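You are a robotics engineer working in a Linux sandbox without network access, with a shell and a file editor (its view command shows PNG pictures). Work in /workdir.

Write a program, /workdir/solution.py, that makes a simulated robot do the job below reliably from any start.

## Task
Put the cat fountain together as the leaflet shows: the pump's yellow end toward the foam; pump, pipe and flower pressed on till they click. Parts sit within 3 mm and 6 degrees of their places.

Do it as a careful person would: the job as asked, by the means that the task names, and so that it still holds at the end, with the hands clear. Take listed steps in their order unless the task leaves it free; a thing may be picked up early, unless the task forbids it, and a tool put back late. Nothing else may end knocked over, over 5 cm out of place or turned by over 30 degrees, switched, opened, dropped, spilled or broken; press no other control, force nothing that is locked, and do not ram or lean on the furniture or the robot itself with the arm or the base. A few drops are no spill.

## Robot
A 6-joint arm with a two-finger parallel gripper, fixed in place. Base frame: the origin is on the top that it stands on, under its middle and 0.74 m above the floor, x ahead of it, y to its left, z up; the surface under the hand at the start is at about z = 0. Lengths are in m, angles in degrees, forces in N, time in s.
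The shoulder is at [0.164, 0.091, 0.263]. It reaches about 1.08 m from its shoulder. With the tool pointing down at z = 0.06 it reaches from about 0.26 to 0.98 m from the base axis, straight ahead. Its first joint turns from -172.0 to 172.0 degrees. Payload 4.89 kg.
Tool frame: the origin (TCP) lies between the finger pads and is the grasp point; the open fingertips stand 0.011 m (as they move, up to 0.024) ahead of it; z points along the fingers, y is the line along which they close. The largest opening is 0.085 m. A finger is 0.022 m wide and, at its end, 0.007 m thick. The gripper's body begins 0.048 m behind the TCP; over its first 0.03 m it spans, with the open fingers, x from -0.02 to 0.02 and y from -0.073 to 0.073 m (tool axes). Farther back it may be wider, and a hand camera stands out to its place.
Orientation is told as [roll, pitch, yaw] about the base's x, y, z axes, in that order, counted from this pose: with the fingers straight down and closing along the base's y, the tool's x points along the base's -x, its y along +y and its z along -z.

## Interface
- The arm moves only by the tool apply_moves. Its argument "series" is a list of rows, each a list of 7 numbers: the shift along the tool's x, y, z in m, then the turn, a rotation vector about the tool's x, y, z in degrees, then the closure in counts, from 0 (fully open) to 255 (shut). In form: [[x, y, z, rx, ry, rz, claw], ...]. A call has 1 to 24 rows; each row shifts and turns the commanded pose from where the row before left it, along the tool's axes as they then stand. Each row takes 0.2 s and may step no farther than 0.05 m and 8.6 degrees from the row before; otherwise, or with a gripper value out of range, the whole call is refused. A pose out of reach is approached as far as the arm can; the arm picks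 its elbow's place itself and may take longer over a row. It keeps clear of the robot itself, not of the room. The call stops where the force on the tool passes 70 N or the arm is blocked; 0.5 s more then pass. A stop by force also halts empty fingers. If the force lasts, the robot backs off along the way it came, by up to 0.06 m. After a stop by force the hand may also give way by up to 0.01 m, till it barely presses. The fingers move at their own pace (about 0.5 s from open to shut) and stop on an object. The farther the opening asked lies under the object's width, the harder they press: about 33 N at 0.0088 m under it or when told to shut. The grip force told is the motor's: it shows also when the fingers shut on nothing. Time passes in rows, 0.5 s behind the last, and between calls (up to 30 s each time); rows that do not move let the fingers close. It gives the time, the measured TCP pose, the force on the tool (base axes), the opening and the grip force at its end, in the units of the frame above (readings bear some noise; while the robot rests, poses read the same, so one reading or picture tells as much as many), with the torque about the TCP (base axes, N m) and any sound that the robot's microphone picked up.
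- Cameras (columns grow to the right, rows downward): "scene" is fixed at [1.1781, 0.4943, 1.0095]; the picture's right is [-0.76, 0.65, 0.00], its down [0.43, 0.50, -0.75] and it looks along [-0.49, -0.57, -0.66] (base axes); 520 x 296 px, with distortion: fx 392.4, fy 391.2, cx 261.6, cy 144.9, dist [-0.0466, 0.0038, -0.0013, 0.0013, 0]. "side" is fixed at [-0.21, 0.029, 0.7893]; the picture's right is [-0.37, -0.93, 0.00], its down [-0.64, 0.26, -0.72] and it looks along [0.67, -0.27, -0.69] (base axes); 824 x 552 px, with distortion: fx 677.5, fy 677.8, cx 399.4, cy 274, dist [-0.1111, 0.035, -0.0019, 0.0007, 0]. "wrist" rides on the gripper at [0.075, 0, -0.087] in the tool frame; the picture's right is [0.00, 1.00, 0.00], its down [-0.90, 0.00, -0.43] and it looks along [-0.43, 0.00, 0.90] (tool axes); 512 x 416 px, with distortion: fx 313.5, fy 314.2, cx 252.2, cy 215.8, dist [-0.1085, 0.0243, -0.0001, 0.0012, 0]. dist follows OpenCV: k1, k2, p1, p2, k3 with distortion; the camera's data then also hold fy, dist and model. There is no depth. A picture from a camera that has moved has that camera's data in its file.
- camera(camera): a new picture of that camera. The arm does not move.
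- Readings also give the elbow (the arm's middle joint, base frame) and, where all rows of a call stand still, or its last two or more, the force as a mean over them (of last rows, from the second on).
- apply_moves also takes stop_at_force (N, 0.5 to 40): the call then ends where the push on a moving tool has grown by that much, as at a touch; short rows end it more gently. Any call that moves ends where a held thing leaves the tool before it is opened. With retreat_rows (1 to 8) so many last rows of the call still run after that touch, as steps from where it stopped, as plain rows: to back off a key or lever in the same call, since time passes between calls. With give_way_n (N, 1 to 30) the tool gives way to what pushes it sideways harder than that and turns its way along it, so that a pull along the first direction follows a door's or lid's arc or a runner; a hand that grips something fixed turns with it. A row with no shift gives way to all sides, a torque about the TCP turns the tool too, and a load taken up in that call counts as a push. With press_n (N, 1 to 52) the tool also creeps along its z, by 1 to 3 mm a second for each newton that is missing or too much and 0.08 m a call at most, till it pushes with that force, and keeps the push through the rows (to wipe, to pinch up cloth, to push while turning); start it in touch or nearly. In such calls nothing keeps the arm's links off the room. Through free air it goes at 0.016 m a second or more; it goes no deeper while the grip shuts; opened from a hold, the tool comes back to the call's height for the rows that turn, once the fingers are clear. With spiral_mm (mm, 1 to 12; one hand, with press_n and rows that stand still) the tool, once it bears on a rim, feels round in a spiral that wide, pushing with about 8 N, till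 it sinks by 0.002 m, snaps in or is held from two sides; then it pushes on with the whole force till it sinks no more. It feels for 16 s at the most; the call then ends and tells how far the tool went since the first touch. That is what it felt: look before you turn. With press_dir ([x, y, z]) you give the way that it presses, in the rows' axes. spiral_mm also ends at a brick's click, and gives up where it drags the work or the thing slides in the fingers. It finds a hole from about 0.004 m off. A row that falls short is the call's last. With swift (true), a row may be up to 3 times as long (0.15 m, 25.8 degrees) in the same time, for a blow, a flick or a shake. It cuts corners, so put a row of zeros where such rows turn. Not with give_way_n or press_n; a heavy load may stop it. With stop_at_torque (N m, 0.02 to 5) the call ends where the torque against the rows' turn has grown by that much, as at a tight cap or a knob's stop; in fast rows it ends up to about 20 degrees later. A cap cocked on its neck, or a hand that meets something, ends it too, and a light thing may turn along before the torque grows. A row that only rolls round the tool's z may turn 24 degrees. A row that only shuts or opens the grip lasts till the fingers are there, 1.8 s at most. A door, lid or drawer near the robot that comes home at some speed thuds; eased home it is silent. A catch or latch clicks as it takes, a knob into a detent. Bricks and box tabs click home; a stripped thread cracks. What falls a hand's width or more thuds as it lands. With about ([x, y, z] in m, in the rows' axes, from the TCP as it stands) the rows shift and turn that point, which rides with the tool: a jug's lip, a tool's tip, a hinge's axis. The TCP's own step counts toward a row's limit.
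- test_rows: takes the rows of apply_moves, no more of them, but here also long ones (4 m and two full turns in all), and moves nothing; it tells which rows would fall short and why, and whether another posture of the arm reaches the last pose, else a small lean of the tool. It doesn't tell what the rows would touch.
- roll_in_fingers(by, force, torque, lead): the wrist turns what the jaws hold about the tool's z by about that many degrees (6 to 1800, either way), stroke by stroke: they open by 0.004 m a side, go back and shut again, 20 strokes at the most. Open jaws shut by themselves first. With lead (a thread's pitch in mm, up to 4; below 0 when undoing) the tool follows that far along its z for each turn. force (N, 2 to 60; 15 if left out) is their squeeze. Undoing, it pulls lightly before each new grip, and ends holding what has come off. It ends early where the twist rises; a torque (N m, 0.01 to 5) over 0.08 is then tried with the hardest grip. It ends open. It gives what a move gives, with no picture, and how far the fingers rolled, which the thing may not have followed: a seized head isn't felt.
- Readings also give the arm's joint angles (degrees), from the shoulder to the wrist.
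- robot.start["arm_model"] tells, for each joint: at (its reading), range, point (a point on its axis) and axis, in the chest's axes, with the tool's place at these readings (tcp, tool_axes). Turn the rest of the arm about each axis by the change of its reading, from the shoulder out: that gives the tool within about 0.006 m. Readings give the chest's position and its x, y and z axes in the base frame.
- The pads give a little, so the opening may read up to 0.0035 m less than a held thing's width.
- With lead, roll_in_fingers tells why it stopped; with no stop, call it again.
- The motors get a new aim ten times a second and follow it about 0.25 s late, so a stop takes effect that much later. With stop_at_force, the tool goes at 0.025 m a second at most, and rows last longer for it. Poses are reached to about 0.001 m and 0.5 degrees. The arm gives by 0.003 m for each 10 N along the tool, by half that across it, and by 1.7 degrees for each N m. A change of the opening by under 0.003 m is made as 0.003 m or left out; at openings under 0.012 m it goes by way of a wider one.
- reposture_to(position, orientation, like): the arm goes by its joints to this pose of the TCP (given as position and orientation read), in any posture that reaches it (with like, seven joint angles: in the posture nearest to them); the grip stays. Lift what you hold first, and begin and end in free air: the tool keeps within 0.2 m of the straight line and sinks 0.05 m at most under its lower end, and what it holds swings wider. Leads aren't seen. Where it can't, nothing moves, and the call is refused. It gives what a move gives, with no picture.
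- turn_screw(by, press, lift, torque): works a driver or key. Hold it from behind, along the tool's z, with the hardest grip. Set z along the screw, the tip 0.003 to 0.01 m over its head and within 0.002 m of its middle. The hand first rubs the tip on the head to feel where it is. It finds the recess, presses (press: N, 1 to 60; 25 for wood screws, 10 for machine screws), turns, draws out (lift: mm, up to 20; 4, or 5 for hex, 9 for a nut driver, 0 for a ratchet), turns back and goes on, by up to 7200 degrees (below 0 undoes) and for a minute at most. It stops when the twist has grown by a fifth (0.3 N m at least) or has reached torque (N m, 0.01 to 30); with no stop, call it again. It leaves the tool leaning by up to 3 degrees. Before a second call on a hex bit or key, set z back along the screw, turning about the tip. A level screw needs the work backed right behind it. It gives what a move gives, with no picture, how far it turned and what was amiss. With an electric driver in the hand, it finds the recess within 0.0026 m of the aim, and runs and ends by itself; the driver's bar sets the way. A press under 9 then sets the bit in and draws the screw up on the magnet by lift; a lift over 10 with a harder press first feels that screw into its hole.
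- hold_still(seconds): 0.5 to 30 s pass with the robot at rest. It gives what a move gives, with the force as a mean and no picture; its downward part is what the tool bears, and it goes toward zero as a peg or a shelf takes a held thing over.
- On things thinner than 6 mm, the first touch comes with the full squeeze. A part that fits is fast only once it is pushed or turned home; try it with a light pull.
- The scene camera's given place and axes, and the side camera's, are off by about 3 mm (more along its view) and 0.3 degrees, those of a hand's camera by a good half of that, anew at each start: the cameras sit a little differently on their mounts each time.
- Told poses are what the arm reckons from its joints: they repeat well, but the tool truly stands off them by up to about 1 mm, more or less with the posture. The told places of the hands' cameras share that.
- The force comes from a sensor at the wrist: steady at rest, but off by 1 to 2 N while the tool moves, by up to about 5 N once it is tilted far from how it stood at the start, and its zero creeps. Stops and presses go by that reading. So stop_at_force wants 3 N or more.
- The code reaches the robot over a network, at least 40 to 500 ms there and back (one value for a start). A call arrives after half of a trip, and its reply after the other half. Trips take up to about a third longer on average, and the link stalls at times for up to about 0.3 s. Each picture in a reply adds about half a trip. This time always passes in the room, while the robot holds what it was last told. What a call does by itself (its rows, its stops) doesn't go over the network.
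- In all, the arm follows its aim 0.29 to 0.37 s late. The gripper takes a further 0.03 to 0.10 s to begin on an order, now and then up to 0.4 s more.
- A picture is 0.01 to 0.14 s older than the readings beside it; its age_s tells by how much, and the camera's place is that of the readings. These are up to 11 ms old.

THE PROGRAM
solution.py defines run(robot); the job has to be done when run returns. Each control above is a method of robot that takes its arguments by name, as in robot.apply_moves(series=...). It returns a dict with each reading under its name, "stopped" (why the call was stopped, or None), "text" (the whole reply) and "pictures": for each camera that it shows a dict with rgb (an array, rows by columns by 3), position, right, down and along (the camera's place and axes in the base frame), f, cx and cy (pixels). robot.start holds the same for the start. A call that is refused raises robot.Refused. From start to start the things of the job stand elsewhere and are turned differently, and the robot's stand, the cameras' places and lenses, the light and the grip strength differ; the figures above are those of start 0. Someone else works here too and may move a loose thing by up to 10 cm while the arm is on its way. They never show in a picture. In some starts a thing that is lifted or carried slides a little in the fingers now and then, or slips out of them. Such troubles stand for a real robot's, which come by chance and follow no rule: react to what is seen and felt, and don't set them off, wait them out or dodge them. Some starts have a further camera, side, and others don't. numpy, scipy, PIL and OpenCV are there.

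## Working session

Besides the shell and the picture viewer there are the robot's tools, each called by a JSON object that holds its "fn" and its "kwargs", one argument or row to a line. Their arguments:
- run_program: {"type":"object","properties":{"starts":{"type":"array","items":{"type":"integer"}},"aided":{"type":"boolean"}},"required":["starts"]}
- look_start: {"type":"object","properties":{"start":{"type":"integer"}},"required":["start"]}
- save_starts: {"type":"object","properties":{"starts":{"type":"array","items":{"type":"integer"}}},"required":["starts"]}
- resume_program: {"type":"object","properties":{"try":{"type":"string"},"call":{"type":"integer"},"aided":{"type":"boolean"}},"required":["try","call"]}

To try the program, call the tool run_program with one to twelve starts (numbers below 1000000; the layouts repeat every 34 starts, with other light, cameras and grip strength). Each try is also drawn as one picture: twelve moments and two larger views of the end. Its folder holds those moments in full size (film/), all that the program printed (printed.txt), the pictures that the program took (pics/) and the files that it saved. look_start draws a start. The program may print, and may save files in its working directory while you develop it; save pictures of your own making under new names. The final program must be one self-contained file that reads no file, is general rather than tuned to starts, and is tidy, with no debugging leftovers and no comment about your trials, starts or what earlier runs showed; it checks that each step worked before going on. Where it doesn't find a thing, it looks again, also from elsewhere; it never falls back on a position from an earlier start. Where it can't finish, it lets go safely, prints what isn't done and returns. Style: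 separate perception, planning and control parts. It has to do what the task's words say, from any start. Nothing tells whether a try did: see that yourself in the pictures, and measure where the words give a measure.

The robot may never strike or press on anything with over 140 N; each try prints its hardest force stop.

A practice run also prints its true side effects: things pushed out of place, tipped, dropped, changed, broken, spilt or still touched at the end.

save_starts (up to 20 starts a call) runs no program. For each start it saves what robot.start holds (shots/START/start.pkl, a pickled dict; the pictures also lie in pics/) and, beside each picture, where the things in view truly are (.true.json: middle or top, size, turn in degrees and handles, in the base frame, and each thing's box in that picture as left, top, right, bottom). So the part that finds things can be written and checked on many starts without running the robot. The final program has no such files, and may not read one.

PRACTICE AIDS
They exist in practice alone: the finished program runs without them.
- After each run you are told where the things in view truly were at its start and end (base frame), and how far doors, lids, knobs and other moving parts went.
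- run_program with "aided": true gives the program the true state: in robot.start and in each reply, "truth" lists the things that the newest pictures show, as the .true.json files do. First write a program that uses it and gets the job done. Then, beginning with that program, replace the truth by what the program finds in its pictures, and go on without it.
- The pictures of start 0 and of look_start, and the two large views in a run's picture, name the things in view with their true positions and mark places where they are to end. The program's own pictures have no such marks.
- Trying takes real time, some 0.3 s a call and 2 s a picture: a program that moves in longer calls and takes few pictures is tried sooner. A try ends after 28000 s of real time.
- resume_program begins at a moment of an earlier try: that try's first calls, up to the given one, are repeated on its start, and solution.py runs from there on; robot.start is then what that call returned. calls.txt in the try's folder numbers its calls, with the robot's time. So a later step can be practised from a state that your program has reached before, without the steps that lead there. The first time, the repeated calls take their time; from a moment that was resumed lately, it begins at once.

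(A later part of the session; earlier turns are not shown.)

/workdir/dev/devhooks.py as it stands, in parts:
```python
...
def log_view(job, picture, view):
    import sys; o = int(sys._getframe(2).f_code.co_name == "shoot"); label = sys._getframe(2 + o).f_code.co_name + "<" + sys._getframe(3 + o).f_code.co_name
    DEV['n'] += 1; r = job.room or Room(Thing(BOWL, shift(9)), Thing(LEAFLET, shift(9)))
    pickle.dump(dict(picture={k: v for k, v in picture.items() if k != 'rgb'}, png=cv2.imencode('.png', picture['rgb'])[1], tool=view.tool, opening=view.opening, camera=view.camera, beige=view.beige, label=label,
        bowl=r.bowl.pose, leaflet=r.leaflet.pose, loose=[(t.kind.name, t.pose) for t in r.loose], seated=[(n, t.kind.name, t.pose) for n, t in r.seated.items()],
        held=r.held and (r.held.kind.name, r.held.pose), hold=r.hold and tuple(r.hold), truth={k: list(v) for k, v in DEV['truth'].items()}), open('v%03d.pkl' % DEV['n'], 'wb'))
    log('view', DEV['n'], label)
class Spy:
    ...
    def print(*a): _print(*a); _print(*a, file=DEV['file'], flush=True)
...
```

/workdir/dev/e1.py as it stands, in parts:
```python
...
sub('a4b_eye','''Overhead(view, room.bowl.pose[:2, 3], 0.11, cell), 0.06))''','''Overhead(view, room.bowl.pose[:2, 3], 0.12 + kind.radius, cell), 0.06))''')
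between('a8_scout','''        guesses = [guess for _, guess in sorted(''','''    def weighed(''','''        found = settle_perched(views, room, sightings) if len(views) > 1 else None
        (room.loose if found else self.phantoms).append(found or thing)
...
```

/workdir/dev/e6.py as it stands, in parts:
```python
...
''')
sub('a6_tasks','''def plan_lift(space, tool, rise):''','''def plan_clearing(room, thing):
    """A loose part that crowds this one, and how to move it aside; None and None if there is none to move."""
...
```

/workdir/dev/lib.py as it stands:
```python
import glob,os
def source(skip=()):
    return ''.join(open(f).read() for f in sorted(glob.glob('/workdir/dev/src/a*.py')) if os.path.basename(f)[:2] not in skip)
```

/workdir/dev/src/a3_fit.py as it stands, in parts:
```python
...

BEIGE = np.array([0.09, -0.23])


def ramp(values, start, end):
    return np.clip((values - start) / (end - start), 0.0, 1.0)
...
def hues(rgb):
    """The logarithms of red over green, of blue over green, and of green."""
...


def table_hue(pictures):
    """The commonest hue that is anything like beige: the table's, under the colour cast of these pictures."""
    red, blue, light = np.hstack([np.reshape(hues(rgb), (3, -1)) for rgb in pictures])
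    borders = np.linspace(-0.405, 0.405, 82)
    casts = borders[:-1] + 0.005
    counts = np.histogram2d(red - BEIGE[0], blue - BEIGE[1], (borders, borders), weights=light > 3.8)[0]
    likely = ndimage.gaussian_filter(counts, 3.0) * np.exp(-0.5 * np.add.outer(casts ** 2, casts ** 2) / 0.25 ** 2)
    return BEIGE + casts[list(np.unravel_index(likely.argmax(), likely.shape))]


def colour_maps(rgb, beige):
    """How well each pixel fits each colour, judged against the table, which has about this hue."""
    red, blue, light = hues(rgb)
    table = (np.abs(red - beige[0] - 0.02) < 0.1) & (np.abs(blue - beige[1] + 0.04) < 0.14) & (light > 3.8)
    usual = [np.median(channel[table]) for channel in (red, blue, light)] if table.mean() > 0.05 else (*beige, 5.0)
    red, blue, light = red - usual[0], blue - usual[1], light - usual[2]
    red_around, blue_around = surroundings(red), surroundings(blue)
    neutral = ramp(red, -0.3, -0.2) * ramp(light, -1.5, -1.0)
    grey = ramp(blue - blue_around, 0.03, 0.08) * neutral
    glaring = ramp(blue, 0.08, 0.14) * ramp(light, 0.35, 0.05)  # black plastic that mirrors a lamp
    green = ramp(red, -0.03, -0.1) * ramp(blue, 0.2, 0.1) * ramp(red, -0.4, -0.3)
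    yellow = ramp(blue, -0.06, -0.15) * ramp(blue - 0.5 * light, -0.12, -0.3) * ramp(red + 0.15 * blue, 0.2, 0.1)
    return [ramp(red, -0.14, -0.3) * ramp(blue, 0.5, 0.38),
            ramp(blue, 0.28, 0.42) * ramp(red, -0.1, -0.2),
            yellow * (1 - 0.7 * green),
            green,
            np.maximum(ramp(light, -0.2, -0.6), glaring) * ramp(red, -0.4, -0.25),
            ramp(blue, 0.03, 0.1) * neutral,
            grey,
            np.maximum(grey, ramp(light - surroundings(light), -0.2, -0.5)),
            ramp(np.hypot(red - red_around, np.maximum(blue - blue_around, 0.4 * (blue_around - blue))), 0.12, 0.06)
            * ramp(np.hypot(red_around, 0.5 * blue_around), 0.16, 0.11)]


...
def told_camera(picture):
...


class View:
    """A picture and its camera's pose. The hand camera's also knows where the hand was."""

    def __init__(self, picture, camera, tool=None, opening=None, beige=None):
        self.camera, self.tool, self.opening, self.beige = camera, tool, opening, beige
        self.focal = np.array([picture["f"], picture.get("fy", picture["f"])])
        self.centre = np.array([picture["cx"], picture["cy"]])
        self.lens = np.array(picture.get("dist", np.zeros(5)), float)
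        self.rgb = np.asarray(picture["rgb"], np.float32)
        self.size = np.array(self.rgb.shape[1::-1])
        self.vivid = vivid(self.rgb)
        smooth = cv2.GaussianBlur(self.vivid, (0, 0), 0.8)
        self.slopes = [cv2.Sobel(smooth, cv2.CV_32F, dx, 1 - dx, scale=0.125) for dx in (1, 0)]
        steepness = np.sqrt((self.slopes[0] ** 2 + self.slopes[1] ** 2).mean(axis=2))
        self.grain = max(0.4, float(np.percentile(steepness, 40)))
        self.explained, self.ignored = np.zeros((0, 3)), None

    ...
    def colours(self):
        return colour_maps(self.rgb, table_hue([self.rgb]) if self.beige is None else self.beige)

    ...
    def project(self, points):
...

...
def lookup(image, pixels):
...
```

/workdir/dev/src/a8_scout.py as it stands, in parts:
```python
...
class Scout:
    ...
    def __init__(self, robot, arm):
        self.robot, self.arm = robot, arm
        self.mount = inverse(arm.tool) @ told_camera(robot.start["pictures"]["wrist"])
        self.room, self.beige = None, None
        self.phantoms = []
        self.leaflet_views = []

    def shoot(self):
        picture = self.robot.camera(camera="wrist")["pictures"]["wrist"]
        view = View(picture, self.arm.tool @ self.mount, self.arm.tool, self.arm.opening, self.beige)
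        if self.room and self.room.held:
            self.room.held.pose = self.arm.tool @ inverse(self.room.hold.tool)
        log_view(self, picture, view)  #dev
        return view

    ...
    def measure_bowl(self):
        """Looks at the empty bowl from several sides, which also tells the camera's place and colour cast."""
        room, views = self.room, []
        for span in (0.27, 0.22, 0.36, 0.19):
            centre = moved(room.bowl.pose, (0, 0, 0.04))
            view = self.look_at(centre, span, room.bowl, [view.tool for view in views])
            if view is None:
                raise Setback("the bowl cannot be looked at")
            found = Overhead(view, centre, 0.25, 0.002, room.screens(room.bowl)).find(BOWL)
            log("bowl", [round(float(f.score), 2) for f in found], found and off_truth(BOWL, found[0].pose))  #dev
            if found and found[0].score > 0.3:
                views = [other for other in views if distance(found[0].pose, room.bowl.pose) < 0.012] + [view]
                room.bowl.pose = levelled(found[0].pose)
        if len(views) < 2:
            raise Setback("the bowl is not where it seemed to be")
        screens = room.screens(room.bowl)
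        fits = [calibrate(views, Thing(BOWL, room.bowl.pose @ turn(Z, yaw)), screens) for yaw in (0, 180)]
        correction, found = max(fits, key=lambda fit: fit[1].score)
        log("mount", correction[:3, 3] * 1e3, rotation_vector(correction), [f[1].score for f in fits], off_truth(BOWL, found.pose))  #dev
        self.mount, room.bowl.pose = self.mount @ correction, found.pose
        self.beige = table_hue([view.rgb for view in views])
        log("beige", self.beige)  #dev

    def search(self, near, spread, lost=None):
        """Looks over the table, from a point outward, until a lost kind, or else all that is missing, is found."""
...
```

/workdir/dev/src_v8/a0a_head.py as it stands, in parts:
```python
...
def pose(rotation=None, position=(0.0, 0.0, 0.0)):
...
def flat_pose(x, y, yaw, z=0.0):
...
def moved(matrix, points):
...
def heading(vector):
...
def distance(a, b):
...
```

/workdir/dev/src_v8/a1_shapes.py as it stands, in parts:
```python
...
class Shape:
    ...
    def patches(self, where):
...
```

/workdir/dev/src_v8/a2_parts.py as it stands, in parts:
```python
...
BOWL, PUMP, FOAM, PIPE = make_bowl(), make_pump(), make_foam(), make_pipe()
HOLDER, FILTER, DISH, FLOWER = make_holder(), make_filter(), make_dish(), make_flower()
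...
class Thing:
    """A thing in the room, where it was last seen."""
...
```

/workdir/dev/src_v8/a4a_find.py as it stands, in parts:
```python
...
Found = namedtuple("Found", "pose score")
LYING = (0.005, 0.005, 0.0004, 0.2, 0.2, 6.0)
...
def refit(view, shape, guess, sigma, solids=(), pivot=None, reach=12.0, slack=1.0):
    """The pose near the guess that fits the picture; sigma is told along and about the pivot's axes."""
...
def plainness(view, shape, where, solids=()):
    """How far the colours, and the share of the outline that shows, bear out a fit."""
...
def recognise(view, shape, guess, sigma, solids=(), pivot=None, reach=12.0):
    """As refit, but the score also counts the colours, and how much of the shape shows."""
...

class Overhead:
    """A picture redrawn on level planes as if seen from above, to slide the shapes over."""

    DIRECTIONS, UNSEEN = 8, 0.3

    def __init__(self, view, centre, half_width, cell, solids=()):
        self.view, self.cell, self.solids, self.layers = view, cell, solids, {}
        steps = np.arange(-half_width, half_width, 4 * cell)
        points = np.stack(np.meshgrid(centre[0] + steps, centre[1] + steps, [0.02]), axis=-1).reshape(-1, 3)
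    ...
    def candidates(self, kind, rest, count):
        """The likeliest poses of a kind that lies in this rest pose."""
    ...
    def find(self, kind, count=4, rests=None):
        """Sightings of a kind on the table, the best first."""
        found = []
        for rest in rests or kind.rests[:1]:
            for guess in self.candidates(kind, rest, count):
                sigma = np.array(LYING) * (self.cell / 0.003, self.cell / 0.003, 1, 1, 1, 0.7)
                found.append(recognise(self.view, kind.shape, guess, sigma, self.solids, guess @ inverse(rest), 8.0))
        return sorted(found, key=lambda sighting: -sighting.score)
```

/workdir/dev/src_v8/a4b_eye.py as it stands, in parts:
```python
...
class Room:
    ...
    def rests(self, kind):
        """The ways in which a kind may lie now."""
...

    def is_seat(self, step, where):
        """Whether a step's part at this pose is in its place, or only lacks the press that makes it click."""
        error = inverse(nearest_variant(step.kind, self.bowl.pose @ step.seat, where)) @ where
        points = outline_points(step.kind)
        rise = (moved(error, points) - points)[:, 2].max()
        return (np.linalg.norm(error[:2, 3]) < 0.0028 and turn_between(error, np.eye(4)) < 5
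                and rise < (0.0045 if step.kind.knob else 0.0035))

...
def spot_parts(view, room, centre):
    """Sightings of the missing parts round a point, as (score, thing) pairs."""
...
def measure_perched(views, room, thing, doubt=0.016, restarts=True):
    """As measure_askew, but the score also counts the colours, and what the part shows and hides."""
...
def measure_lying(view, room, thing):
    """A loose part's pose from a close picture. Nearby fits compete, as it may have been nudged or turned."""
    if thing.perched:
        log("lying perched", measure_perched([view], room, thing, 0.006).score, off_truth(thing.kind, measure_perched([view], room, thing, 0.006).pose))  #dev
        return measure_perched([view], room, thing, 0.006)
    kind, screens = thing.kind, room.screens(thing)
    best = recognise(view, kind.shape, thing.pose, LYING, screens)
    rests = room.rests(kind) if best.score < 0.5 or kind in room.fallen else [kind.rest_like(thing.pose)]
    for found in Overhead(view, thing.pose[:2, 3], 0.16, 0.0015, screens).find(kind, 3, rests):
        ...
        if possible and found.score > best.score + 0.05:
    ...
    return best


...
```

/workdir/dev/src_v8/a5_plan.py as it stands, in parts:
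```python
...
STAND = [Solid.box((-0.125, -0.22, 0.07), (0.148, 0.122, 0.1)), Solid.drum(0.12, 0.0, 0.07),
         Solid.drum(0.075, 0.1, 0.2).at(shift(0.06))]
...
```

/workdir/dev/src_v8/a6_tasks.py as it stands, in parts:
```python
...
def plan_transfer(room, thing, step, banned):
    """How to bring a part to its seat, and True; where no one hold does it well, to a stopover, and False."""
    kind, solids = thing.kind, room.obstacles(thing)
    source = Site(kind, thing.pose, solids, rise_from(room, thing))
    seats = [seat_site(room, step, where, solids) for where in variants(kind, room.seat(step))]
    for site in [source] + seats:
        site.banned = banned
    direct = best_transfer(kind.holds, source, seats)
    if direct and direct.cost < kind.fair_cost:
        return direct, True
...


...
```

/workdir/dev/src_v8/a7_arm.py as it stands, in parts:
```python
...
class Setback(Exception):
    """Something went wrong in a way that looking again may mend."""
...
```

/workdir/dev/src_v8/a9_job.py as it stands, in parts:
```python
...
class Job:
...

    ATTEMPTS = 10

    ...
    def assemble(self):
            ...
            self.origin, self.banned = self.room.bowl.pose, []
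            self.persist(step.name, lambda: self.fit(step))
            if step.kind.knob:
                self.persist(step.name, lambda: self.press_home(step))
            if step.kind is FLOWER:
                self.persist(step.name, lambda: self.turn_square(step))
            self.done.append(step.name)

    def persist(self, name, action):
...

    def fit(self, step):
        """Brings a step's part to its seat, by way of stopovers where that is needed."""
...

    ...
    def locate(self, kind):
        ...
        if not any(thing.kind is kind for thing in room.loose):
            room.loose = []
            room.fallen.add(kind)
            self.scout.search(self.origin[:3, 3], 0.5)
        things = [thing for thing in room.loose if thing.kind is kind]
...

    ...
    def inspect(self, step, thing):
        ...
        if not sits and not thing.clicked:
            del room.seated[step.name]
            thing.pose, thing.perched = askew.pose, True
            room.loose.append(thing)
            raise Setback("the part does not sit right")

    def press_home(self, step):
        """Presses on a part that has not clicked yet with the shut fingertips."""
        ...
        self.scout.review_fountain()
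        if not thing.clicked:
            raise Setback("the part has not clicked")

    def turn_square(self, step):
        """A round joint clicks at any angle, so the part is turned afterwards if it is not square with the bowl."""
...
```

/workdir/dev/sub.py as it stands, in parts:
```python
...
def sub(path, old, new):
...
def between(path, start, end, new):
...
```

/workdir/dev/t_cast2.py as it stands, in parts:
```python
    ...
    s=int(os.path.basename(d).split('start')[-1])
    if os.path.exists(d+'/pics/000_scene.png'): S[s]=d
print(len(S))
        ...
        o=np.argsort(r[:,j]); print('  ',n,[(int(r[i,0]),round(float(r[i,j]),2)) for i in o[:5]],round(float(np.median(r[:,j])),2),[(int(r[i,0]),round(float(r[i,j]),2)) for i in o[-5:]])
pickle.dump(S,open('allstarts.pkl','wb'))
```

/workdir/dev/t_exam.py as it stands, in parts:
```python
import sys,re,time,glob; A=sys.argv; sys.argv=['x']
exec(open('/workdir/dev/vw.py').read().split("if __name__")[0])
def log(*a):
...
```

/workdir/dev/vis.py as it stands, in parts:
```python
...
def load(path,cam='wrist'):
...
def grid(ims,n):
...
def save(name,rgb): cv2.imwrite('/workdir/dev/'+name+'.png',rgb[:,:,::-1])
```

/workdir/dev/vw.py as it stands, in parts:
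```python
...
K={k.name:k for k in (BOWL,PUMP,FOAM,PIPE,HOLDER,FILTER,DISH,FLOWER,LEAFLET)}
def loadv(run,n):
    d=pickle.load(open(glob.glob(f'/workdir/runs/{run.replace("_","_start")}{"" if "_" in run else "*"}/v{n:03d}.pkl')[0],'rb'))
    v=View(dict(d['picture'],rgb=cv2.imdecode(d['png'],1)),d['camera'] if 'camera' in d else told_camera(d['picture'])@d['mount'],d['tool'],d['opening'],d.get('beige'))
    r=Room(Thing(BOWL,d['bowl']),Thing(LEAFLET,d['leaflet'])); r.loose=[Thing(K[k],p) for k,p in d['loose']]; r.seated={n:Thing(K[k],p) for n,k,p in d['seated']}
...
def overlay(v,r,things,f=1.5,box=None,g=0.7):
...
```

```bash
cd /workdir/dev; cat > e.py <<'E'
from sub import *
between('a3_fit','def table_hue(','    red, blue, light = red - usual[0]','''def colour_cast(pictures):
    """How much redder and bluer than usual the mostly beige room looks in some pictures, the teal bowl aside."""
    red, blue, light = np.hstack([np.reshape(hues(rgb), (3, -1)) for rgb in pictures])
    plain = (light >= min(3.8, np.median(light))) & (red > -0.25)
    return (np.median(red[plain]) - 0.06, np.median(blue[plain]) + 0.175) if plain.any() else (0.0, 0.0)


def colour_maps(rgb, cast):
    """How well each pixel fits each colour, judged against the beige of the table."""
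    red, blue, light = hues(rgb)
    red, blue = red - cast[0], blue - cast[1]
    table = (red > 0) & (red < 0.22) & (blue > -0.42) & (blue < -0.11) & (light > 3.8)
    usual = [np.median(channel[table]) for channel in (red, blue, light)] if table.mean() > 0.05 else (0.09, -0.24, 5.0)
''')
sub('a3_fit','''BEIGE = np.array([0.09, -0.23])


''','')
sub('a3_fit','opening=None, beige=None','opening=None, cast=None')
sub('a3_fit','self.opening, self.beige = camera, tool, opening, beige','self.opening, self.cast = camera, tool, opening, cast')
sub('a3_fit','table_hue([self.rgb]) if self.beige is None else self.beige','self.cast or colour_cast([self.rgb])')
sub('a8_scout','self.room, self.beige = None','self.room, self.cast = None')
sub('a8_scout','self.arm.opening, self.beige)','self.arm.opening, self.cast)')
sub('a8_scout','self.beige = table_hue(','self.cast = colour_cast(')
sub('a8_scout','log("beige", self.beige)','log("cast", *self.cast)')
E
python3 e.py
sed -i "s/beige=view.beige/cast=view.cast/" devhooks.py
python3 - <<'E'
s=open('/workdir/dev/vw.py').read()
s=s.replace("d.get('beige'))","d.get('cast') or cast_of(run,n))")
s=s.replace("def loadv(run,n):","CAST={}\ndef cast_of(run,n):\n    if n<5: return None\n    if run not in CAST: CAST[run]=colour_cast([loadv(run,i)[0].rgb for i in range(1,5)])\n    return CAST[run]\ndef loadv(run,n):")
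open('/workdir/dev/vw.py','w').write(s)
E
cat > t_land.py <<'E'
import lib,glob,os,pickle,sys,json; exec(lib.source())
from PIL import Image
LOG=[]
def log(*a): LOG.append(a)
def off_truth(*a): return None
S=pickle.load(open('allstarts.pkl','rb'))
CASTS=[(0,0),(-.2,.1),(.2,-.1),(0,.2),(0,-.2),(.15,.15),(-.15,-.15)]
keys=sorted(S)[int(sys.argv[1])::2]
for j,s in enumerate(keys):
    d=S[s]; p=json.load(open(d+'/pics/000_scene.json')); rgb=np.asarray(Image.open(d+'/pics/000_scene.png').convert('RGB'),np.float32)
    o=[]; P=[]
    for c in (CASTS[0],CASTS[1+j%6]):
        p['rgb']=np.clip(rgb*np.exp([c[0],0,c[1]]).astype(np.float32),0,255)
        v=View(p,told_camera(p)); f=Overhead(v,(0.3,0.0),1.0,0.004,STAND).find(BOWL)
        o+=[c,[round(float(x.score),2) for x in f[:1]],np.round(colour_cast([v.rgb]),2).tolist()]; P.append(f[0].pose if f else np.eye(4))
    print(s,*o,round(distance(*P)*1e3),flush=True)
E
cat par.sh; head -c 600 ../runs/035_start119/pics/000_scene.json; (OMP_NUM_THREADS=1 python3 t_land.py 0 > l0.txt & OMP_NUM_THREADS=1 python3 t_land.py 1 > l1.txt; wait); cat l0.txt l1.txt | sort -n | awk '{print}' | head -140
```

```text
#!/bin/bash
s=$1; shift
OMP_NUM_THREADS=1 python3 $s 02 "$@" > h1.txt 2>&1 &
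OMP_NUM_THREADS=1 python3 $s 12 "$@" > h2.txt 2>&1; wait; cat h1.txt h2.txt
{"position": [1.2328, 0.1451, 0.6818], "right": [-0.5132, 0.8583, 0.0], "down": [0.5104, 0.3052, -0.8039], "along": [-0.69, -0.4126, -0.5947], "f": 375.0, "cx": 261.6, "cy": 144.9, "fy": 373.9, "dist": [-0.0466, 0.0038, -0.0013, 0.0013, 0], "model": "radial", "age_s": 0.051}0 (0, 0) [0.4] [-0.029999999329447746, 0.019999999552965164] (-0.2, 0.1) [0.41] [-0.2199999988079071, 0.10999999940395355] 0
1 (0, 0) [0.47] [0.029999999329447746, -0.03999999910593033] (-0.2, 0.1) [0.47] [-0.1599999964237213, 0.05000000074505806] 1
2 (0, 0) [0.52] [0.009999999776482582, -0.029999999329447746] (0.2, -0.1) [0.52] [0.1899999976158142, -0.11999999731779099] 0
3 (0, 0) [0.53] [0.07999999821186066, -0.11999999731779099] (0.2, -0.1) [0.53] [0.27000001072883606, -0.20999999344348907] 0
4 (0, 0) [0.56] [0.019999999552965164, -0.019999999552965164] (0, 0.2) [0.57] [0.019999999552965164, 0.1599999964237213] 0
5 (0, 0) [0.5] [-0.0, -0.09000000357627869] (0, 0.2) [0.5] [-0.0, 0.09000000357627869] 0
6 (0, 0) [0.56] [-0.05000000074505806, -0.0] (0, -0.2) [0.55] [-0.05000000074505806, -0.1899999976158142] 0
7 (0, 0) [0.44] [-0.05000000074505806, 0.019999999552965164] (0, -0.2) [0.44] [-0.05000000074505806, -0.1599999964237213] 0
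8 (0, 0) [0.47] [-0.0, -0.029999999329447746] (0.15, 0.15) [0.48] [0.14000000059604645, 0.10999999940395355] 8
9 (0, 0) [0.5] [-0.029999999329447746, 0.029999999329447746] (0.15, 0.15) [0.5] [0.10000000149011612, 0.18000000715255737] 0
10 (0, 0) [0.4] [0.029999999329447746, -0.12999999523162842] (-0.15, -0.15) [0.39] [-0.10000000149011612, -0.27000001072883606] 0
11 (0, 0) [0.55] [-0.009999999776482582, -0.019999999552965164] (-0.15, -0.15) [0.55] [-0.15000000596046448, -0.17000000178813934] 0
12 (0, 0) [0.59] [-0.009999999776482582, -0.07000000029802322] (-0.2, 0.1) [0.58] [-0.20000000298023224, 0.019999999552965164] 0
13 (0, 0) [0.45] [0.0, -0.07000000029802322] (-0.2, 0.1) [0.46] [-0.18000000715255737, 0.019999999552965164] 0
14 (0, 0) [0.4] [-0.05000000074505806, 0.009999999776482582] (0.2, -0.1) [0.42] [0.14000000059604645, -0.07999999821186066] 0
15 (0, 0) [0.56] [-0.03999999910593033, 0.019999999552965164] (0.2, -0.1) [0.57] [0.15000000596046448, -0.07000000029802322] 0
16 (0, 0) [0.55] [0.05000000074505806, -0.07999999821186066] (0, 0.2) [0.56] [0.05000000074505806, 0.10999999940395355] 0
17 (0, 0) [0.52] [-0.05999999865889549, 0.019999999552965164] (0, 0.2) [0.52] [-0.05999999865889549, 0.20999999344348907] 0
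18 (0, 0) [0.51] [0.009999999776482582, -0.07999999821186066] (0, -0.2) [0.51] [0.009999999776482582, -0.25999999046325684] 0
19 (0, 0) [0.54] [0.07000000029802322, -0.09000000357627869] (0, -0.2) [0.54] [0.07000000029802322, -0.27000001072883606] 0
20 (0, 0) [0.48] [0.029999999329447746, -0.10000000149011612] (0.15, 0.15) [0.48] [0.17000000178813934, 0.03999999910593033] 0
21 (0, 0) [0.52] [-0.009999999776482582, -0.0] (0.15, 0.15) [0.55] [0.12999999523162842, 0.14000000059604645] 2
22 (0, 0) [0.47] [0.009999999776482582, -0.07000000029802322] (-0.15, -0.15) [0.46] [-0.12999999523162842, -0.20999999344348907] 0
23 (0, 0) [0.63] [-0.03999999910593033, -0.009999999776482582] (-0.15, -0.15) [0.62] [-0.18000000715255737, -0.15000000596046448] 0
24 (0, 0) [0.52] [0.05999999865889549, -0.09000000357627869] (-0.2, 0.1) [0.51] [-0.12999999523162842, 0.0] 0
25 (0, 0) [0.5] [-0.029999999329447746, 0.03999999910593033] (-0.2, 0.1) [0.5] [-0.20999999344348907, 0.12999999523162842] 0
26 (0, 0) [0.57] [0.009999999776482582, 0.0] (0.2, -0.1) [0.56] [0.18000000715255737, -0.09000000357627869] 0
27 (0, 0) [0.46] [-0.10000000149011612, 0.009999999776482582] (0.2, -0.1) [0.47] [0.10000000149011612, -0.07999999821186066] 1
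28 (0, 0) [0.48] [-0.05000000074505806, 0.029999999329447746] (0, 0.2) [0.49] [-0.05000000074505806, 0.20999999344348907] 0
29 (0, 0) [0.42] [-0.029999999329447746, 0.03999999910593033] (0, 0.2) [0.42] [-0.029999999329447746, 0.23000000417232513] 0
30 (0, 0) [0.54] [-0.03999999910593033, 0.05000000074505806] (0, -0.2) [0.54] [-0.03999999910593033, -0.12999999523162842] 0
31 (0, 0) [0.51] [-0.009999999776482582, -0.07000000029802322] (0, -0.2) [0.52] [-0.009999999776482582, -0.25] 1
32 (0, 0) [0.58] [0.03999999910593033, -0.15000000596046448] (0.15, 0.15) [0.58] [0.18000000715255737, -0.009999999776482582] 0
33 (0, 0) [0.52] [0.009999999776482582, 0.0] (0.15, 0.15) [0.52] [0.15000000596046448, 0.15000000596046448] 0
34 (0, 0) [0.55] [-0.07000000029802322, -0.009999999776482582] (-0.15, -0.15) [0.55] [-0.20999999344348907, -0.15000000596046448] 0
35 (0, 0) [0.41] [-0.009999999776482582, -0.03999999910593033] (-0.15, -0.15) [0.41] [-0.15000000596046448, -0.18000000715255737] 0
36 (0, 0) [0.52] [-0.029999999329447746, -0.03999999910593033] (-0.2, 0.1) [0.51] [-0.2199999988079071, 0.05000000074505806] 1
37 (0, 0) [0.46] [0.09000000357627869, -0.11999999731779099] (-0.2, 0.1) [0.46] [-0.10000000149011612, -0.029999999329447746] 0
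38 (0, 0) [0.58] [-0.0, 0.019999999552965164] (0.2, -0.1) [0.58] [0.18000000715255737, -0.07000000029802322] 1
39 (0, 0) [0.51] [0.009999999776482582, -0.05999999865889549] (0.2, -0.1) [0.52] [0.20000000298023224, -0.15000000596046448] 0
40 (0, 0) [0.44] [-0.009999999776482582, -0.05999999865889549] (0, 0.2) [0.49] [-0.009999999776482582, 0.11999999731779099] 4
41 (0, 0) [0.52] [-0.009999999776482582, -0.07999999821186066] (0, 0.2) [0.52] [-0.009999999776482582, 0.10000000149011612] 0
42 (0, 0) [0.46] [0.019999999552965164, -0.029999999329447746] (0, -0.2) [0.46] [0.019999999552965164, -0.20999999344348907] 0
43 (0, 0) [0.51] [0.019999999552965164, -0.07000000029802322] (0, -0.2) [0.51] [0.019999999552965164, -0.25] 0
44 (0, 0) [0.5] [0.05000000074505806, -0.03999999910593033] (0.15, 0.15) [0.5] [0.1899999976158142, 0.10000000149011612] 0
45 (0, 0) [0.52] [0.019999999552965164, -0.10999999940395355] (0.15, 0.15) [0.53] [0.1599999964237213, 0.029999999329447746] 0
46 (0, 0) [0.52] [-0.009999999776482582, -0.0] (-0.15, -0.15) [0.52] [-0.15000000596046448, -0.15000000596046448] 0
47 (0, 0) [0.43] [0.019999999552965164, -0.05999999865889549] (-0.15, -0.15) [0.42] [-0.11999999731779099, -0.20000000298023224] 2
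48 (0, 0) [0.55] [-0.019999999552965164, 0.05000000074505806] (-0.2, 0.1) [0.55] [-0.20000000298023224, 0.14000000059604645] 0
49 (0, 0) [0.55] [-0.029999999329447746, 0.009999999776482582] (-0.2, 0.1) [0.55] [-0.2199999988079071, 0.10000000149011612] 0
50 (0, 0) [0.52] [0.019999999552965164, -0.019999999552965164] (0.2, -0.1) [0.53] [0.1899999976158142, -0.10999999940395355] 0
52 (0, 0) [0.55] [-0.05999999865889549, -0.029999999329447746] (0.2, -0.1) [0.55] [0.12999999523162842, -0.11999999731779099] 0
53 (0, 0) [0.47] [0.019999999552965164, -0.029999999329447746] (0, 0.2) [0.47] [0.019999999552965164, 0.1599999964237213] 0
54 (0, 0) [0.55] [-0.03999999910593033, -0.019999999552965164] (0, 0.2) [0.56] [-0.03999999910593033, 0.17000000178813934] 0
55 (0, 0) [0.52] [0.05999999865889549, -0.10000000149011612] (0, -0.2) [0.51] [0.05999999865889549, -0.2800000011920929] 0
56 (0, 0) [0.56] [-0.029999999329447746, -0.019999999552965164] (0, -0.2) [0.55] [-0.029999999329447746, -0.20000000298023224] 0
57 (0, 0) [0.68] [-0.05999999865889549, -0.029999999329447746] (0.15, 0.15) [0.69] [0.09000000357627869, 0.10999999940395355] 0
58 (0, 0) [0.39] [0.03999999910593033, -0.07999999821186066] (0.15, 0.15) [0.39] [0.18000000715255737, 0.05999999865889549] 0
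59 (0, 0) [0.53] [0.029999999329447746, -0.10999999940395355] (-0.15, -0.15) [0.52] [-0.10999999940395355, -0.25] 0
60 (0, 0) [0.49] [0.0, -0.05000000074505806] (-0.15, -0.15) [0.48] [-0.14000000059604645, -0.20000000298023224] 0
61 (0, 0) [0.56] [-0.019999999552965164, 0.019999999552965164] (-0.2, 0.1) [0.56] [-0.20999999344348907, 0.10999999940395355] 0
62 (0, 0) [0.55] [-0.009999999776482582, -0.05999999865889549] (-0.2, 0.1) [0.55] [-0.20000000298023224, 0.029999999329447746] 0
63 (0, 0) [0.5] [-0.029999999329447746, -0.10999999940395355] (0.2, -0.1) [0.49] [0.1599999964237213, -0.20000000298023224] 1
64 (0, 0) [0.52] [-0.0, 0.009999999776482582] (0.2, -0.1) [0.52] [0.18000000715255737, -0.07999999821186066] 0
65 (0, 0) [0.53] [0.009999999776482582, -0.10000000149011612] (0, 0.2) [0.54] [0.009999999776482582, 0.07999999821186066] 0
66 (0, 0) [0.48] [-0.019999999552965164, 0.03999999910593033] (0, 0.2) [0.48] [-0.019999999552965164, 0.23000000417232513] 0
67 (0, 0) [0.57] [-0.05000000074505806, 0.009999999776482582] (0, -0.2) [0.57] [-0.05000000074505806, -0.18000000715255737] 0
68 (0, 0) [0.43] [-0.0, -0.10999999940395355] (0, -0.2) [0.43] [-0.0, -0.28999999165534973] 0
69 (0, 0) [0.49] [0.029999999329447746, -0.05999999865889549] (0.15, 0.15) [0.49] [0.17000000178813934, 0.07999999821186066] 0
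70 (0, 0) [0.43] [0.019999999552965164, -0.009999999776482582] (0.15, 0.15) [0.43] [0.15000000596046448, 0.12999999523162842] 0
71 (0, 0) [0.44] [-0.019999999552965164, -0.009999999776482582] (-0.15, -0.15) [0.44] [-0.1599999964237213, -0.15000000596046448] 0
72 (0, 0) [0.46] [0.029999999329447746, -0.03999999910593033] (-0.15, -0.15) [0.46] [-0.10000000149011612, -0.1899999976158142] 0
73 (0, 0) [0.41] [0.05999999865889549, -0.07999999821186066] (-0.2, 0.1) [0.41] [-0.12999999523162842, 0.019999999552965164] 0
74 (0, 0) [0.47] [-0.03999999910593033, -0.05999999865889549] (-0.2, 0.1) [0.46] [-0.23000000417232513, 0.03999999910593033] 0
75 (0, 0) [0.49] [-0.0, -0.05999999865889549] (0.2, -0.1) [0.49] [0.18000000715255737, -0.14000000059604645] 0
76 (0, 0) [0.52] [0.05000000074505806, -0.09000000357627869] (0.2, -0.1) [0.53] [0.23000000417232513, -0.18000000715255737] 0
77 (0, 0) [0.44] [0.03999999910593033, -0.019999999552965164] (0, 0.2) [0.44] [0.03999999910593033, 0.17000000178813934] 0
78 (0, 0) [0.47] [-0.029999999329447746, -0.009999999776482582] (0, 0.2) [0.47] [-0.029999999329447746, 0.17000000178813934] 0
79 (0, 0) [0.5] [-0.05999999865889549, 0.03999999910593033] (0, -0.2) [0.51] [-0.05999999865889549, -0.15000000596046448] 0
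80 (0, 0) [0.56] [0.05000000074505806, -0.05000000074505806] (0, -0.2) [0.55] [0.05000000074505806, -0.23999999463558197] 0
81 (0, 0) [0.47] [-0.03999999910593033, 0.029999999329447746] (0.15, 0.15) [0.48] [0.10000000149011612, 0.17000000178813934] 0
82 (0, 0) [0.59] [0.05999999865889549, -0.10000000149011612] (0.15, 0.15) [0.6] [0.20999999344348907, 0.03999999910593033] 0
83 (0, 0) [0.54] [-0.009999999776482582, -0.05000000074505806] (-0.15, -0.15) [0.54] [-0.15000000596046448, -0.20000000298023224] 0
84 (0, 0) [0.5] [-0.009999999776482582, -0.03999999910593033] (-0.15, -0.15) [0.49] [-0.15000000596046448, -0.18000000715255737] 0
85 (0, 0) [0.49] [-0.05000000074505806, 0.029999999329447746] (-0.2, 0.1) [0.49] [-0.23000000417232513, 0.10999999940395355] 0
86 (0, 0) [0.47] [-0.009999999776482582, 0.0] (-0.2, 0.1) [0.48] [-0.20000000298023224, 0.09000000357627869] 0
87 (0, 0) [0.54] [-0.009999999776482582, -0.009999999776482582] (0.2, -0.1) [0.54] [0.18000000715255737, -0.10000000149011612] 0
88 (0, 0) [0.45] [0.029999999329447746, -0.14000000059604645] (0.2, -0.1) [0.45] [0.2199999988079071, -0.23000000417232513] 0
89 (0, 0) [0.47] [0.009999999776482582, -0.019999999552965164] (0, 0.2) [0.48] [0.009999999776482582, 0.17000000178813934] 0
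90 (0, 0) [0.49] [-0.029999999329447746, -0.019999999552965164] (0, 0.2) [0.49] [-0.029999999329447746, 0.17000000178813934] 0
91 (0, 0) [0.6] [0.009999999776482582, -0.009999999776482582] (0, -0.2) [0.59] [0.009999999776482582, -0.20000000298023224] 0
92 (0, 0) [0.5] [-0.009999999776482582, 0.009999999776482582] (0, -0.2) [0.5] [-0.009999999776482582, -0.18000000715255737] 0
93 (0, 0) [0.53] [-0.019999999552965164, 0.0] (0.15, 0.15) [0.54] [0.12999999523162842, 0.15000000596046448] 0
94 (0, 0) [0.56] [0.009999999776482582, -0.03999999910593033] (0.15, 0.15) [0.56] [0.15000000596046448, 0.10999999940395355] 0
95 (0, 0) [0.47] [0.009999999776482582, -0.09000000357627869] (-0.15, -0.15) [0.46] [-0.12999999523162842, -0.2199999988079071] 0
102 (0, 0) [0.47] [0.009999999776482582, -0.029999999329447746] (-0.15, -0.15) [0.46] [-0.12999999523162842, -0.17000000178813934] 0
103 (0, 0) [0.49] [0.009999999776482582, -0.05999999865889549] (-0.2, 0.1) [0.48] [-0.18000000715255737, 0.029999999329447746] 0
104 (0, 0) [0.53] [0.009999999776482582, -0.009999999776482582] (-0.2, 0.1) [0.52] [-0.18000000715255737, 0.07999999821186066] 0
105 (0, 0) [0.51] [0.019999999552965164, -0.07999999821186066] (0.2, -0.1) [0.5] [0.18000000715255737, -0.18000000715255737] 1
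106 (0, 0) [0.53] [0.019999999552965164, -0.10999999940395355] (0.2, -0.1) [0.48] [0.18000000715255737, -0.20000000298023224] 1
107 (0, 0) [0.54] [0.05999999865889549, -0.029999999329447746] (0, 0.2) [0.54] [0.05999999865889549, 0.1599999964237213] 0
108 (0, 0) [0.54] [0.03999999910593033, -0.07999999821186066] (0, 0.2) [0.55] [0.03999999910593033, 0.10000000149011612] 0
109 (0, 0) [0.48] [0.0, -0.05999999865889549] (0, -0.2) [0.48] [0.0, -0.25] 0
110 (0, 0) [0.46] [-0.009999999776482582, -0.05999999865889549] (0, -0.2) [0.47] [-0.009999999776482582, -0.23999999463558197] 0
111 (0, 0) [0.49] [-0.029999999329447746, 0.029999999329447746] (0.15, 0.15) [0.49] [0.10999999940395355, 0.17000000178813934] 0
112 (0, 0) [0.44] [-0.029999999329447746, 0.07999999821186066] (0.15, 0.15) [0.45] [0.10999999940395355, 0.2199999988079071] 0
113 (0, 0) [0.49] [-0.029999999329447746, 0.05000000074505806] (-0.15, -0.15) [0.49] [-0.17000000178813934, -0.10000000149011612] 0
114 (0, 0) [0.52] [-0.05000000074505806, 0.05999999865889549] (-0.15, -0.15) [0.52] [-0.20000000298023224, -0.09000000357627869] 0
115 (0, 0) [0.52] [-0.019999999552965164, 0.019999999552965164] (-0.2, 0.1) [0.51] [-0.20999999344348907, 0.10999999940395355] 0
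116 (0, 0) [0.57] [0.009999999776482582, -0.009999999776482582] (-0.2, 0.1) [0.57] [-0.18000000715255737, 0.07999999821186066] 0
117 (0, 0) [0.55] [-0.019999999552965164, 0.019999999552965164] (0.2, -0.1) [0.55] [0.1599999964237213, -0.07000000029802322] 0
118 (0, 0) [0.51] [-0.019999999552965164, 0.0] (0.2, -0.1) [0.51] [0.1599999964237213, -0.09000000357627869] 1
119 (0, 0) [0.58] [0.05999999865889549, -0.07999999821186066] (0, 0.2) [0.59] [0.05999999865889549, 0.10999999940395355] 0
1000 (0, 0) [0.52] [0.019999999552965164, -0.029999999329447746] (0, 0.2) [0.52] [0.019999999552965164, 0.1599999964237213] 0
1001 (0, 0) [0.55] [-0.019999999552965164, -0.05000000074505806] (0, -0.2) [0.55] [-0.019999999552965164, -0.23999999463558197] 0
1002 (0, 0) [0.53] [0.09000000357627869, -0.10999999940395355] (0, -0.2) [0.52] [0.09000000357627869, -0.28999999165534973] 0
1003 (0, 0) [0.5] [0.019999999552965164, -0.029999999329447746] (0.15, 0.15) [0.5] [0.17000000178813934, 0.10999999940395355] 0
1004 (0, 0) [0.44] [-0.009999999776482582, 0.019999999552965164] (0.15, 0.15) [0.44] [0.12999999523162842, 0.17000000178813934] 0
1005 (0, 0) [0.43] [-0.05000000074505806, -0.03999999910593033] (-0.15, -0.15) [0.43] [-0.1899999976158142, -0.18000000715255737] 0
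1006 (0, 0) [0.42] [-0.029999999329447746, -0.0] (-0.15, -0.15) [0.42] [-0.17000000178813934, -0.14000000059604645] 0
1007 (0, 0) [0.47] [0.0, -0.09000000357627869] (-0.2, 0.1) [0.46] [-0.18000000715255737, -0.009999999776482582] 0
1008 (0, 0) [0.57] [0.029999999329447746, -0.05999999865889549] (-0.2, 0.1) [0.58] [-0.15000000596046448, 0.029999999329447746] 0
1009 (0, 0) [0.59] [-0.0, -0.009999999776482582] (0.2, -0.1) [0.59] [0.1899999976158142, -0.10000000149011612] 0
1010 (0, 0) [0.55] [-0.009999999776482582, -0.029999999329447746] (0.2, -0.1) [0.52] [0.14000000059604645, -0.11999999731779099] 1
1011 (0, 0) [0.56] [-0.05000000074505806, 0.05999999865889549] (0, 0.2) [0.57] [-0.05000000074505806, 0.25] 0
1012 (0, 0) [0.54] [-0.009999999776482582, -0.029999999329447746] (0, 0.2) [0.54] [-0.009999999776482582, 0.1599999964237213] 0
1013 (0, 0) [0.51] [0.0, -0.05999999865889549] (0, -0.2) [0.51] [0.0, -0.25] 0
1014 (0, 0) [0.53] [-0.0, -0.10000000149011612] (0, -0.2) [0.52] [-0.0, -0.2800000011920929] 0
1015 (0, 0) [0.5] [-0.019999999552965164, 0.009999999776482582] (0.15, 0.15) [0.51] [0.11999999731779099, 0.15000000596046448] 0
1016 (0, 0) [0.54] [0.019999999552965164, -0.03999999910593033] (0.15, 0.15) [0.54] [0.1599999964237213, 0.10000000149011612] 0
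1017 (0, 0) [0.51] [0.0, -0.05999999865889549] (-0.15, -0.15) [0.51] [-0.14000000059604645, -0.20000000298023224] 0
1018 (0, 0) [0.48] [0.05000000074505806, -0.09000000357627869] (-0.15, -0.15) [0.48] [-0.10000000149011612, -0.23999999463558197] 0
1019 (0, 0) [0.55] [0.009999999776482582, -0.019999999552965164] (-0.2, 0.1) [0.55] [-0.18000000715255737, 0.07000000029802322] 0
```

```bash
cd /workdir/runs; grep -l "not clicked" */log.txt; grep -h "recognise\|LYING" ../dev/src/*.py | cut -c1-150; python3 - <<'E'
import glob,re,numpy as np
T={};top={}
for f in sorted(glob.glob('/workdir/runs/0[23]*/log.txt')):
    L=open(f).read().split('\n'); last=None
    for l in L:
        m=re.search(r'touch (\w+) \[ *(\S+) +(\S+) +(\S+?) *\]',l)
        if m: last=m[1]; T.setdefault(m[1],[]).append(float(m[4]))
        m=re.search(r'\] top (\S+)',l)
        if m: top.setdefault(last,[]).append(float(m[1]))
for k,v in T.items():
    v=np.array(v); print(k,len(v),np.histogram(v,[-5,-1,0,.5,1,1.5,2,2.5,3,3.5,4,5,6,7,9,99])[0])
for k,v in top.items(): print(k,np.round(sorted(v),1))
E
```

```text
035_start114/log.txt
LYING = (0.005, 0.005, 0.0004, 0.2, 0.2, 6.0)
def recognise(view, shape, guess, sigma, solids=(), pivot=None, reach=12.0):
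                sigma = np.array(LYING) * (self.cell / 0.003, self.cell / 0.003, 1, 1, 1, 0.7)
                found.append(recognise(self.view, kind.shape, guess, sigma, self.solids, guess @ inverse(rest), 8.0))
    best = recognise(view, kind.shape, thing.pose, LYING, screens)
pump 98 [ 0  0  2 23 26  7  4  3  1  1  0  2 16 13  0]
foam 134 [ 0 47 13  2  2  0  1  0  0  0  0  1  4 64  0]
pipe 164 [ 0  0  0  2 10 19 29  0  3  0  0  1  6 50 18]
holder 213 [  1   1  11  43   5   1   0   0  11  20   3   1   1   0 115]
filter 120 [ 0 12 77 26  2  0  1  0  0  1  0  1  0  0  0]
dish 121 [ 0 16 23 16  1  0  0  6 16 19  2  5  0 15  2]
flower 73 [ 0  0  0  0  4 29 20  2  0  0  0  1  3  4 10]
pipe [0.2 0.5 0.5 0.6 0.6 0.6 0.6 0.7 0.7 0.7 0.7 0.7 0.7 0.7 0.7 0.7 0.7 0.8
 0.8 0.8 0.8 0.8 0.8 0.9 0.9 0.9 0.9 0.9 0.9 0.9 0.9 0.9 0.9 1.  1.  1.
 1.  1.  1.  1.  1.  1.  1.1 1.1 1.1 1.1 1.1 1.1 1.1 1.1 1.1 1.2 1.2 1.3
 1.3 1.4 1.5 1.6]
pump [0.  0.3 0.6 3.  3.1 3.2]
```

```bash
cd /workdir/dev; cat > e.py <<'E'
from sub import *
sub('a4a_find','''LYING = (0.005, 0.005, 0.0004, 0.2, 0.2, 6.0)
''','')
between('a4a_find','def recognise(','class Overhead','''def recognise(view, kind, guess, solids, slide=0.005, twist=6.0, reach=12.0):
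    """The pose of a part that lies on the table near the guess. The score also counts its plainness."""
    middle, rolls = Thing(kind, guess).middle(), kind is FLOWER and abs(guess[2, 2]) < 0.5
    pivot = flat_pose(*middle[:2], heading(guess[:2, 2]), middle[2])
    sigma = (slide, slide, 0.0004, 8.0 if rolls else 0.2, 0.2, twist)
    where, score = refit(view, kind.shape, guess, sigma, solids, pivot, reach, 1.5 if kind.shape.turned else 1.0)
    return Found(where, score * plainness(view, kind.shape, where, solids))


''')
between('a4a_find','''        found = []
        for rest in rests or''','''        return sorted(found''','''        found = [recognise(self.view, kind, guess, self.solids, 1.7 * self.cell, 4.2, 8.0)
                 for rest in rests or kind.rests[:1] for guess in self.candidates(kind, rest, count)]
''')
sub('a4b_eye','recognise(view, kind.shape, thing.pose, LYING, screens)','recognise(view, kind, thing.pose, screens)')
between('a4b_eye','''        log("lying perched"''','''    kind, screens = thing.kind''','''        log("lying perched", measure_perched([view], room, thing, 0.006, False).score, off_truth(thing.kind, measure_perched([view], room, thing, 0.006, False).pose))  #dev
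        return measure_perched([view], room, thing, 0.006, restarts=False)
''')
sub('a4b_eye','''    def is_seat(self''','''    def unseat(self, step, where):
        """Takes back a step whose part is not in its place after all, so that it is fetched again from this pose."""
        thing = self.seated.pop(step.name)
        thing.pose, thing.perched = where, True
        self.loose.append(thing)

    def is_seat(self''')
sub('a9_job','''            del room.seated[step.name]
            thing.pose, thing.perched = askew.pose, True
            room.loose.append(thing)
''','''            room.unseat(step, askew.pose)
''')
sub('a9_job','''        if not thing.clicked:
            raise Setback("the part has not clicked")''','''        if not thing.clicked:
            self.room.unseat(step, thing.pose)
            raise Setback("the part has not clicked")''')
sub('a9_job','''            self.persist(step.name, lambda: self.fit(step))
            if step.kind.knob:
                self.persist(step.name, lambda: self.press_home(step))
            if step.kind is FLOWER:
                self.persist(step.name, lambda: self.turn_square(step))
            self.done.append(step.name)
''','''            self.persist(step.name, lambda: self.carry_out(step))
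            self.done.append(step.name)
''')
sub('a9_job','''    def fit(self, step):''','''    def carry_out(self, step):
        self.fit(step)
        if step.kind.knob:
            self.press_home(step)
        if step.kind is FLOWER:
            self.turn_square(step)

    def fit(self, step):''')
sub('a9_job','ATTEMPTS = 10','ATTEMPTS = 12')
sub('a9_job','''            room.loose = []
            room.fallen.add(kind)
''','''            room.loose, self.scout.phantoms = [], []
            room.fallen.add(kind)
''')
sub('a6_tasks','''    """How to bring a part to its seat, and True; where no one hold does it well, to a stopover, and False."""
''','''    """How to bring a part to its seat, and True; where no one hold does it well, to a stopover, and False.

    A small perched part also goes by way of the table, as its tilt cannot be seen well enough.
    """
''')
sub('a6_tasks','''    if direct and direct.cost < kind.fair_cost:''','''    if direct and direct.cost < kind.fair_cost and (kind.large or not thing.perched):''')
E
python3 e.py; cat > t_x.py <<'E'
from vw import *
for n in (88,89,125,149,302,303,304):
    v,r,d=loadv('035_116',n); r.fallen.add(FLOWER); th=[t for t in r.loose]
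    if th: measure_lying(v,r,th[0])
    else: spot_parts(v,r,moved(v.camera,(0,0,.28)))
for n in (5,6,7,8,10,14):
    v,r,d=loadv('035_119',n); r.loose=[]; spot_parts(v,r,moved(v.camera,(0,0,.42)))
E
python3 t_x.py | cut -c1-330; cat t_spot.py | head -50
```

```text
[0] lying flower 0.29 None 2.45
[0] spot [('flower', 0.29, None), ('flower', 0.28, None), ('flower', 0.25, None)]
[0] spot [('flower', 0.52, None), ('flower', 0.5, None), ('flower', 0.44, None), ('flower', 0.43, None), ('flower', 0.42, None), ('flower', 0.35, None)]
[0] spot [('flower', 0.54, None), ('flower', 0.52, None), ('flower', 0.47, None), ('flower', 0.37, None), ('flower', 0.33, None), ('flower', 0.24, None)]
[0] spot [('flower', 0.49, None), ('flower', 0.48, None), ('flower', 0.47, None), ('flower', 0.41, None), ('flower', 0.4, None), ('flower', 0.39, None)]
[0] lying flower 0.57 None 1.91
[0] lying flower 0.45 None 1.16
[0] spot [('filter', 0.8, None), ('filter', 0.78, None), ('holder', 0.71, None), ('pump', 0.66, None), ('foam', 0.55, None), ('dish', 0.33, None), ('flower', 0.73, None), ('pipe', 0.24, None), ('pipe', 0.23, None), ('pipe', 0.17, None), ('pipe', 0.17, None)]
[0] spot [('filter', 0.72, None), ('pump', 0.62, None), ('foam', 0.8, None), ('dish', 0.52, None), ('pipe', 0.24, None), ('pipe', 0.23, None), ('pipe', 0.22, None), ('pipe', 0.18, None), ('pipe', 0.18, None)]
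[0] spot [('foam', 0.47, None), ('foam', 0.35, None), ('flower', 0.64, None), ('pipe', 0.46, None), ('pipe', 0.35, None), ('pipe', 0.24, None)]
[0] spot [('filter', 0.68, None), ('flower', 0.73, None)]
[0] spot [('filter', 0.71, None), ('foam', 0.77, None), ('pipe', 0.17, None)]
[0] spot [('holder', 0.64, None), ('pump', 0.65, None), ('dish', 0.38, None), ('dish', 0.31, None)]
import sys,glob,json; A=sys.argv; sys.argv=['x']
exec(open('/workdir/dev/vw.py').read().split("if __name__")[0])
KS=[K[k] for k in A.pop(1).split(",")]
for pat in A[1:]:
  for path in sorted(glob.glob('/workdir/runs/'+pat.replace('_','_start')+'*')):
    run=path.split('/')[-1].replace('_start','_'); lv=[]; leaf=None; out=[]
    truth={}
    for n in range(1,16): truth.update({k:v for k,v in loadv(run,n)[2]['truth'].items() if k not in truth})
    for n in range(1,16):
        v,r,d=loadv(run,n)
        if 'search' not in d['label']:
            if n>4: break
            continue
        r.loose=[]
        if leaf is not None: r.leaflet.pose=leaf
        _l=log; log=lambda *a:None
        if share_seen(v, LEAFLET.shape, r.leaflet.pose)>.1: lv.append(v); leaf=r.leaflet.pose=measure_leaflet(lv,r)
        c=v.camera; point=c[:3,3]+c[:3,2]*(0.03-c[2,3])/c[2,2]
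        DEV['truth']={**truth,**d['truth']}
        r.missing=lambda:KS
        S=spot_parts(v,r,point); log=_l; good={}; bad={}
        for s,t in S:
            o=off_truth(t.kind,t.pose); e=np.hypot(*map(float,o.split(',')[:2])) if o else 999
            D=good if e<8 and abs(float(o.split(',')[2]))<20 else bad
            if D is bad and not r.has_space_for(t): continue
            key=t.kind.name+('~' if D is bad and e<50 else '')
            D[key]=max(D.get(key,0),round(float(s),2))
        out.append('%d T%s F%s'%(n,good,{k:s for k,s in bad.items() if s>.6*K[k.rstrip('~')].plain}))
    print(run,' | '.join(o for o in out if '{} F{}' not in o).replace("'",""),flush=True)
```

```bash
cd /workdir/dev; cat > t_x.py <<'E'
from vw import *
ims=[]
for n in (88,89,125,149,303,304):
    v,r,d=loadv('035_116',n); r.fallen.add(FLOWER); th=[t for t in r.loose]
    c=v.camera; point=c[:3,3]+c[:3,2]*(0.03-c[2,3])/c[2,2]
    if th: p=measure_lying(v,r,th[0]).pose
    else: p=max(spot_parts(v,r,point),key=lambda s:s[0])[1].pose
    f=refit(v,FLOWER.shape,p,(1e-5,1e-5,1e-5,.01,.01,.01),reach=3)
    g=refit(v,FLOWER.shape,p,(.003,.003,.003,6,6,6),pivot=pose(position=Thing(FLOWER,p).middle()))
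    print(n,'edge',round(f.score,2),'free',round(g.score,2),Thing(FLOWER,g.pose).middle()*1e3,g.pose[2,:3],'col',[round(float(lookup(v.colours[c],v.project(moved(p,s))[None]).mean()),2) for c,s in FLOWER.shape.patches(p)])
    u=v.project(Thing(FLOWER,p).middle()).astype(int); box=(u[0]-50,u[1]-50,u[0]+50,u[1]+50)
    ims.append(overlay(v,r,[Thing(FLOWER,p)],4,box))
save('a',grid(ims,3))
E
python3 t_x.py | grep edge
```

```text
88 edge 0.65 free 0.66 [ 159.   -538.51   26.88] [ 0.59  0.81 -0.01] col [0.5, 0.67]
89 edge 0.66 free 0.68 [ 158.89 -538.88   27.15] [-0.99  0.11 -0.02] col [0.51, 0.67]
125 edge 0.52 free 0.58 [ 158.21 -540.16   26.87] [-0.96  0.27  0.03] col [1.0, 1.0]
149 edge 0.61 free 0.62 [ 157.66 -539.24   27.15] [-1.    0.03 -0.01] col [0.97, 0.88]
303 edge 0.64 free 0.67 [ 159.15 -538.3    27.11] [-0.99  0.11 -0.04] col [0.96, 0.91]
304 edge 0.56 free 0.59 [ 158.6  -539.64   27.63] [-0.99  0.1  -0.01] col [1.0, 0.76]
```

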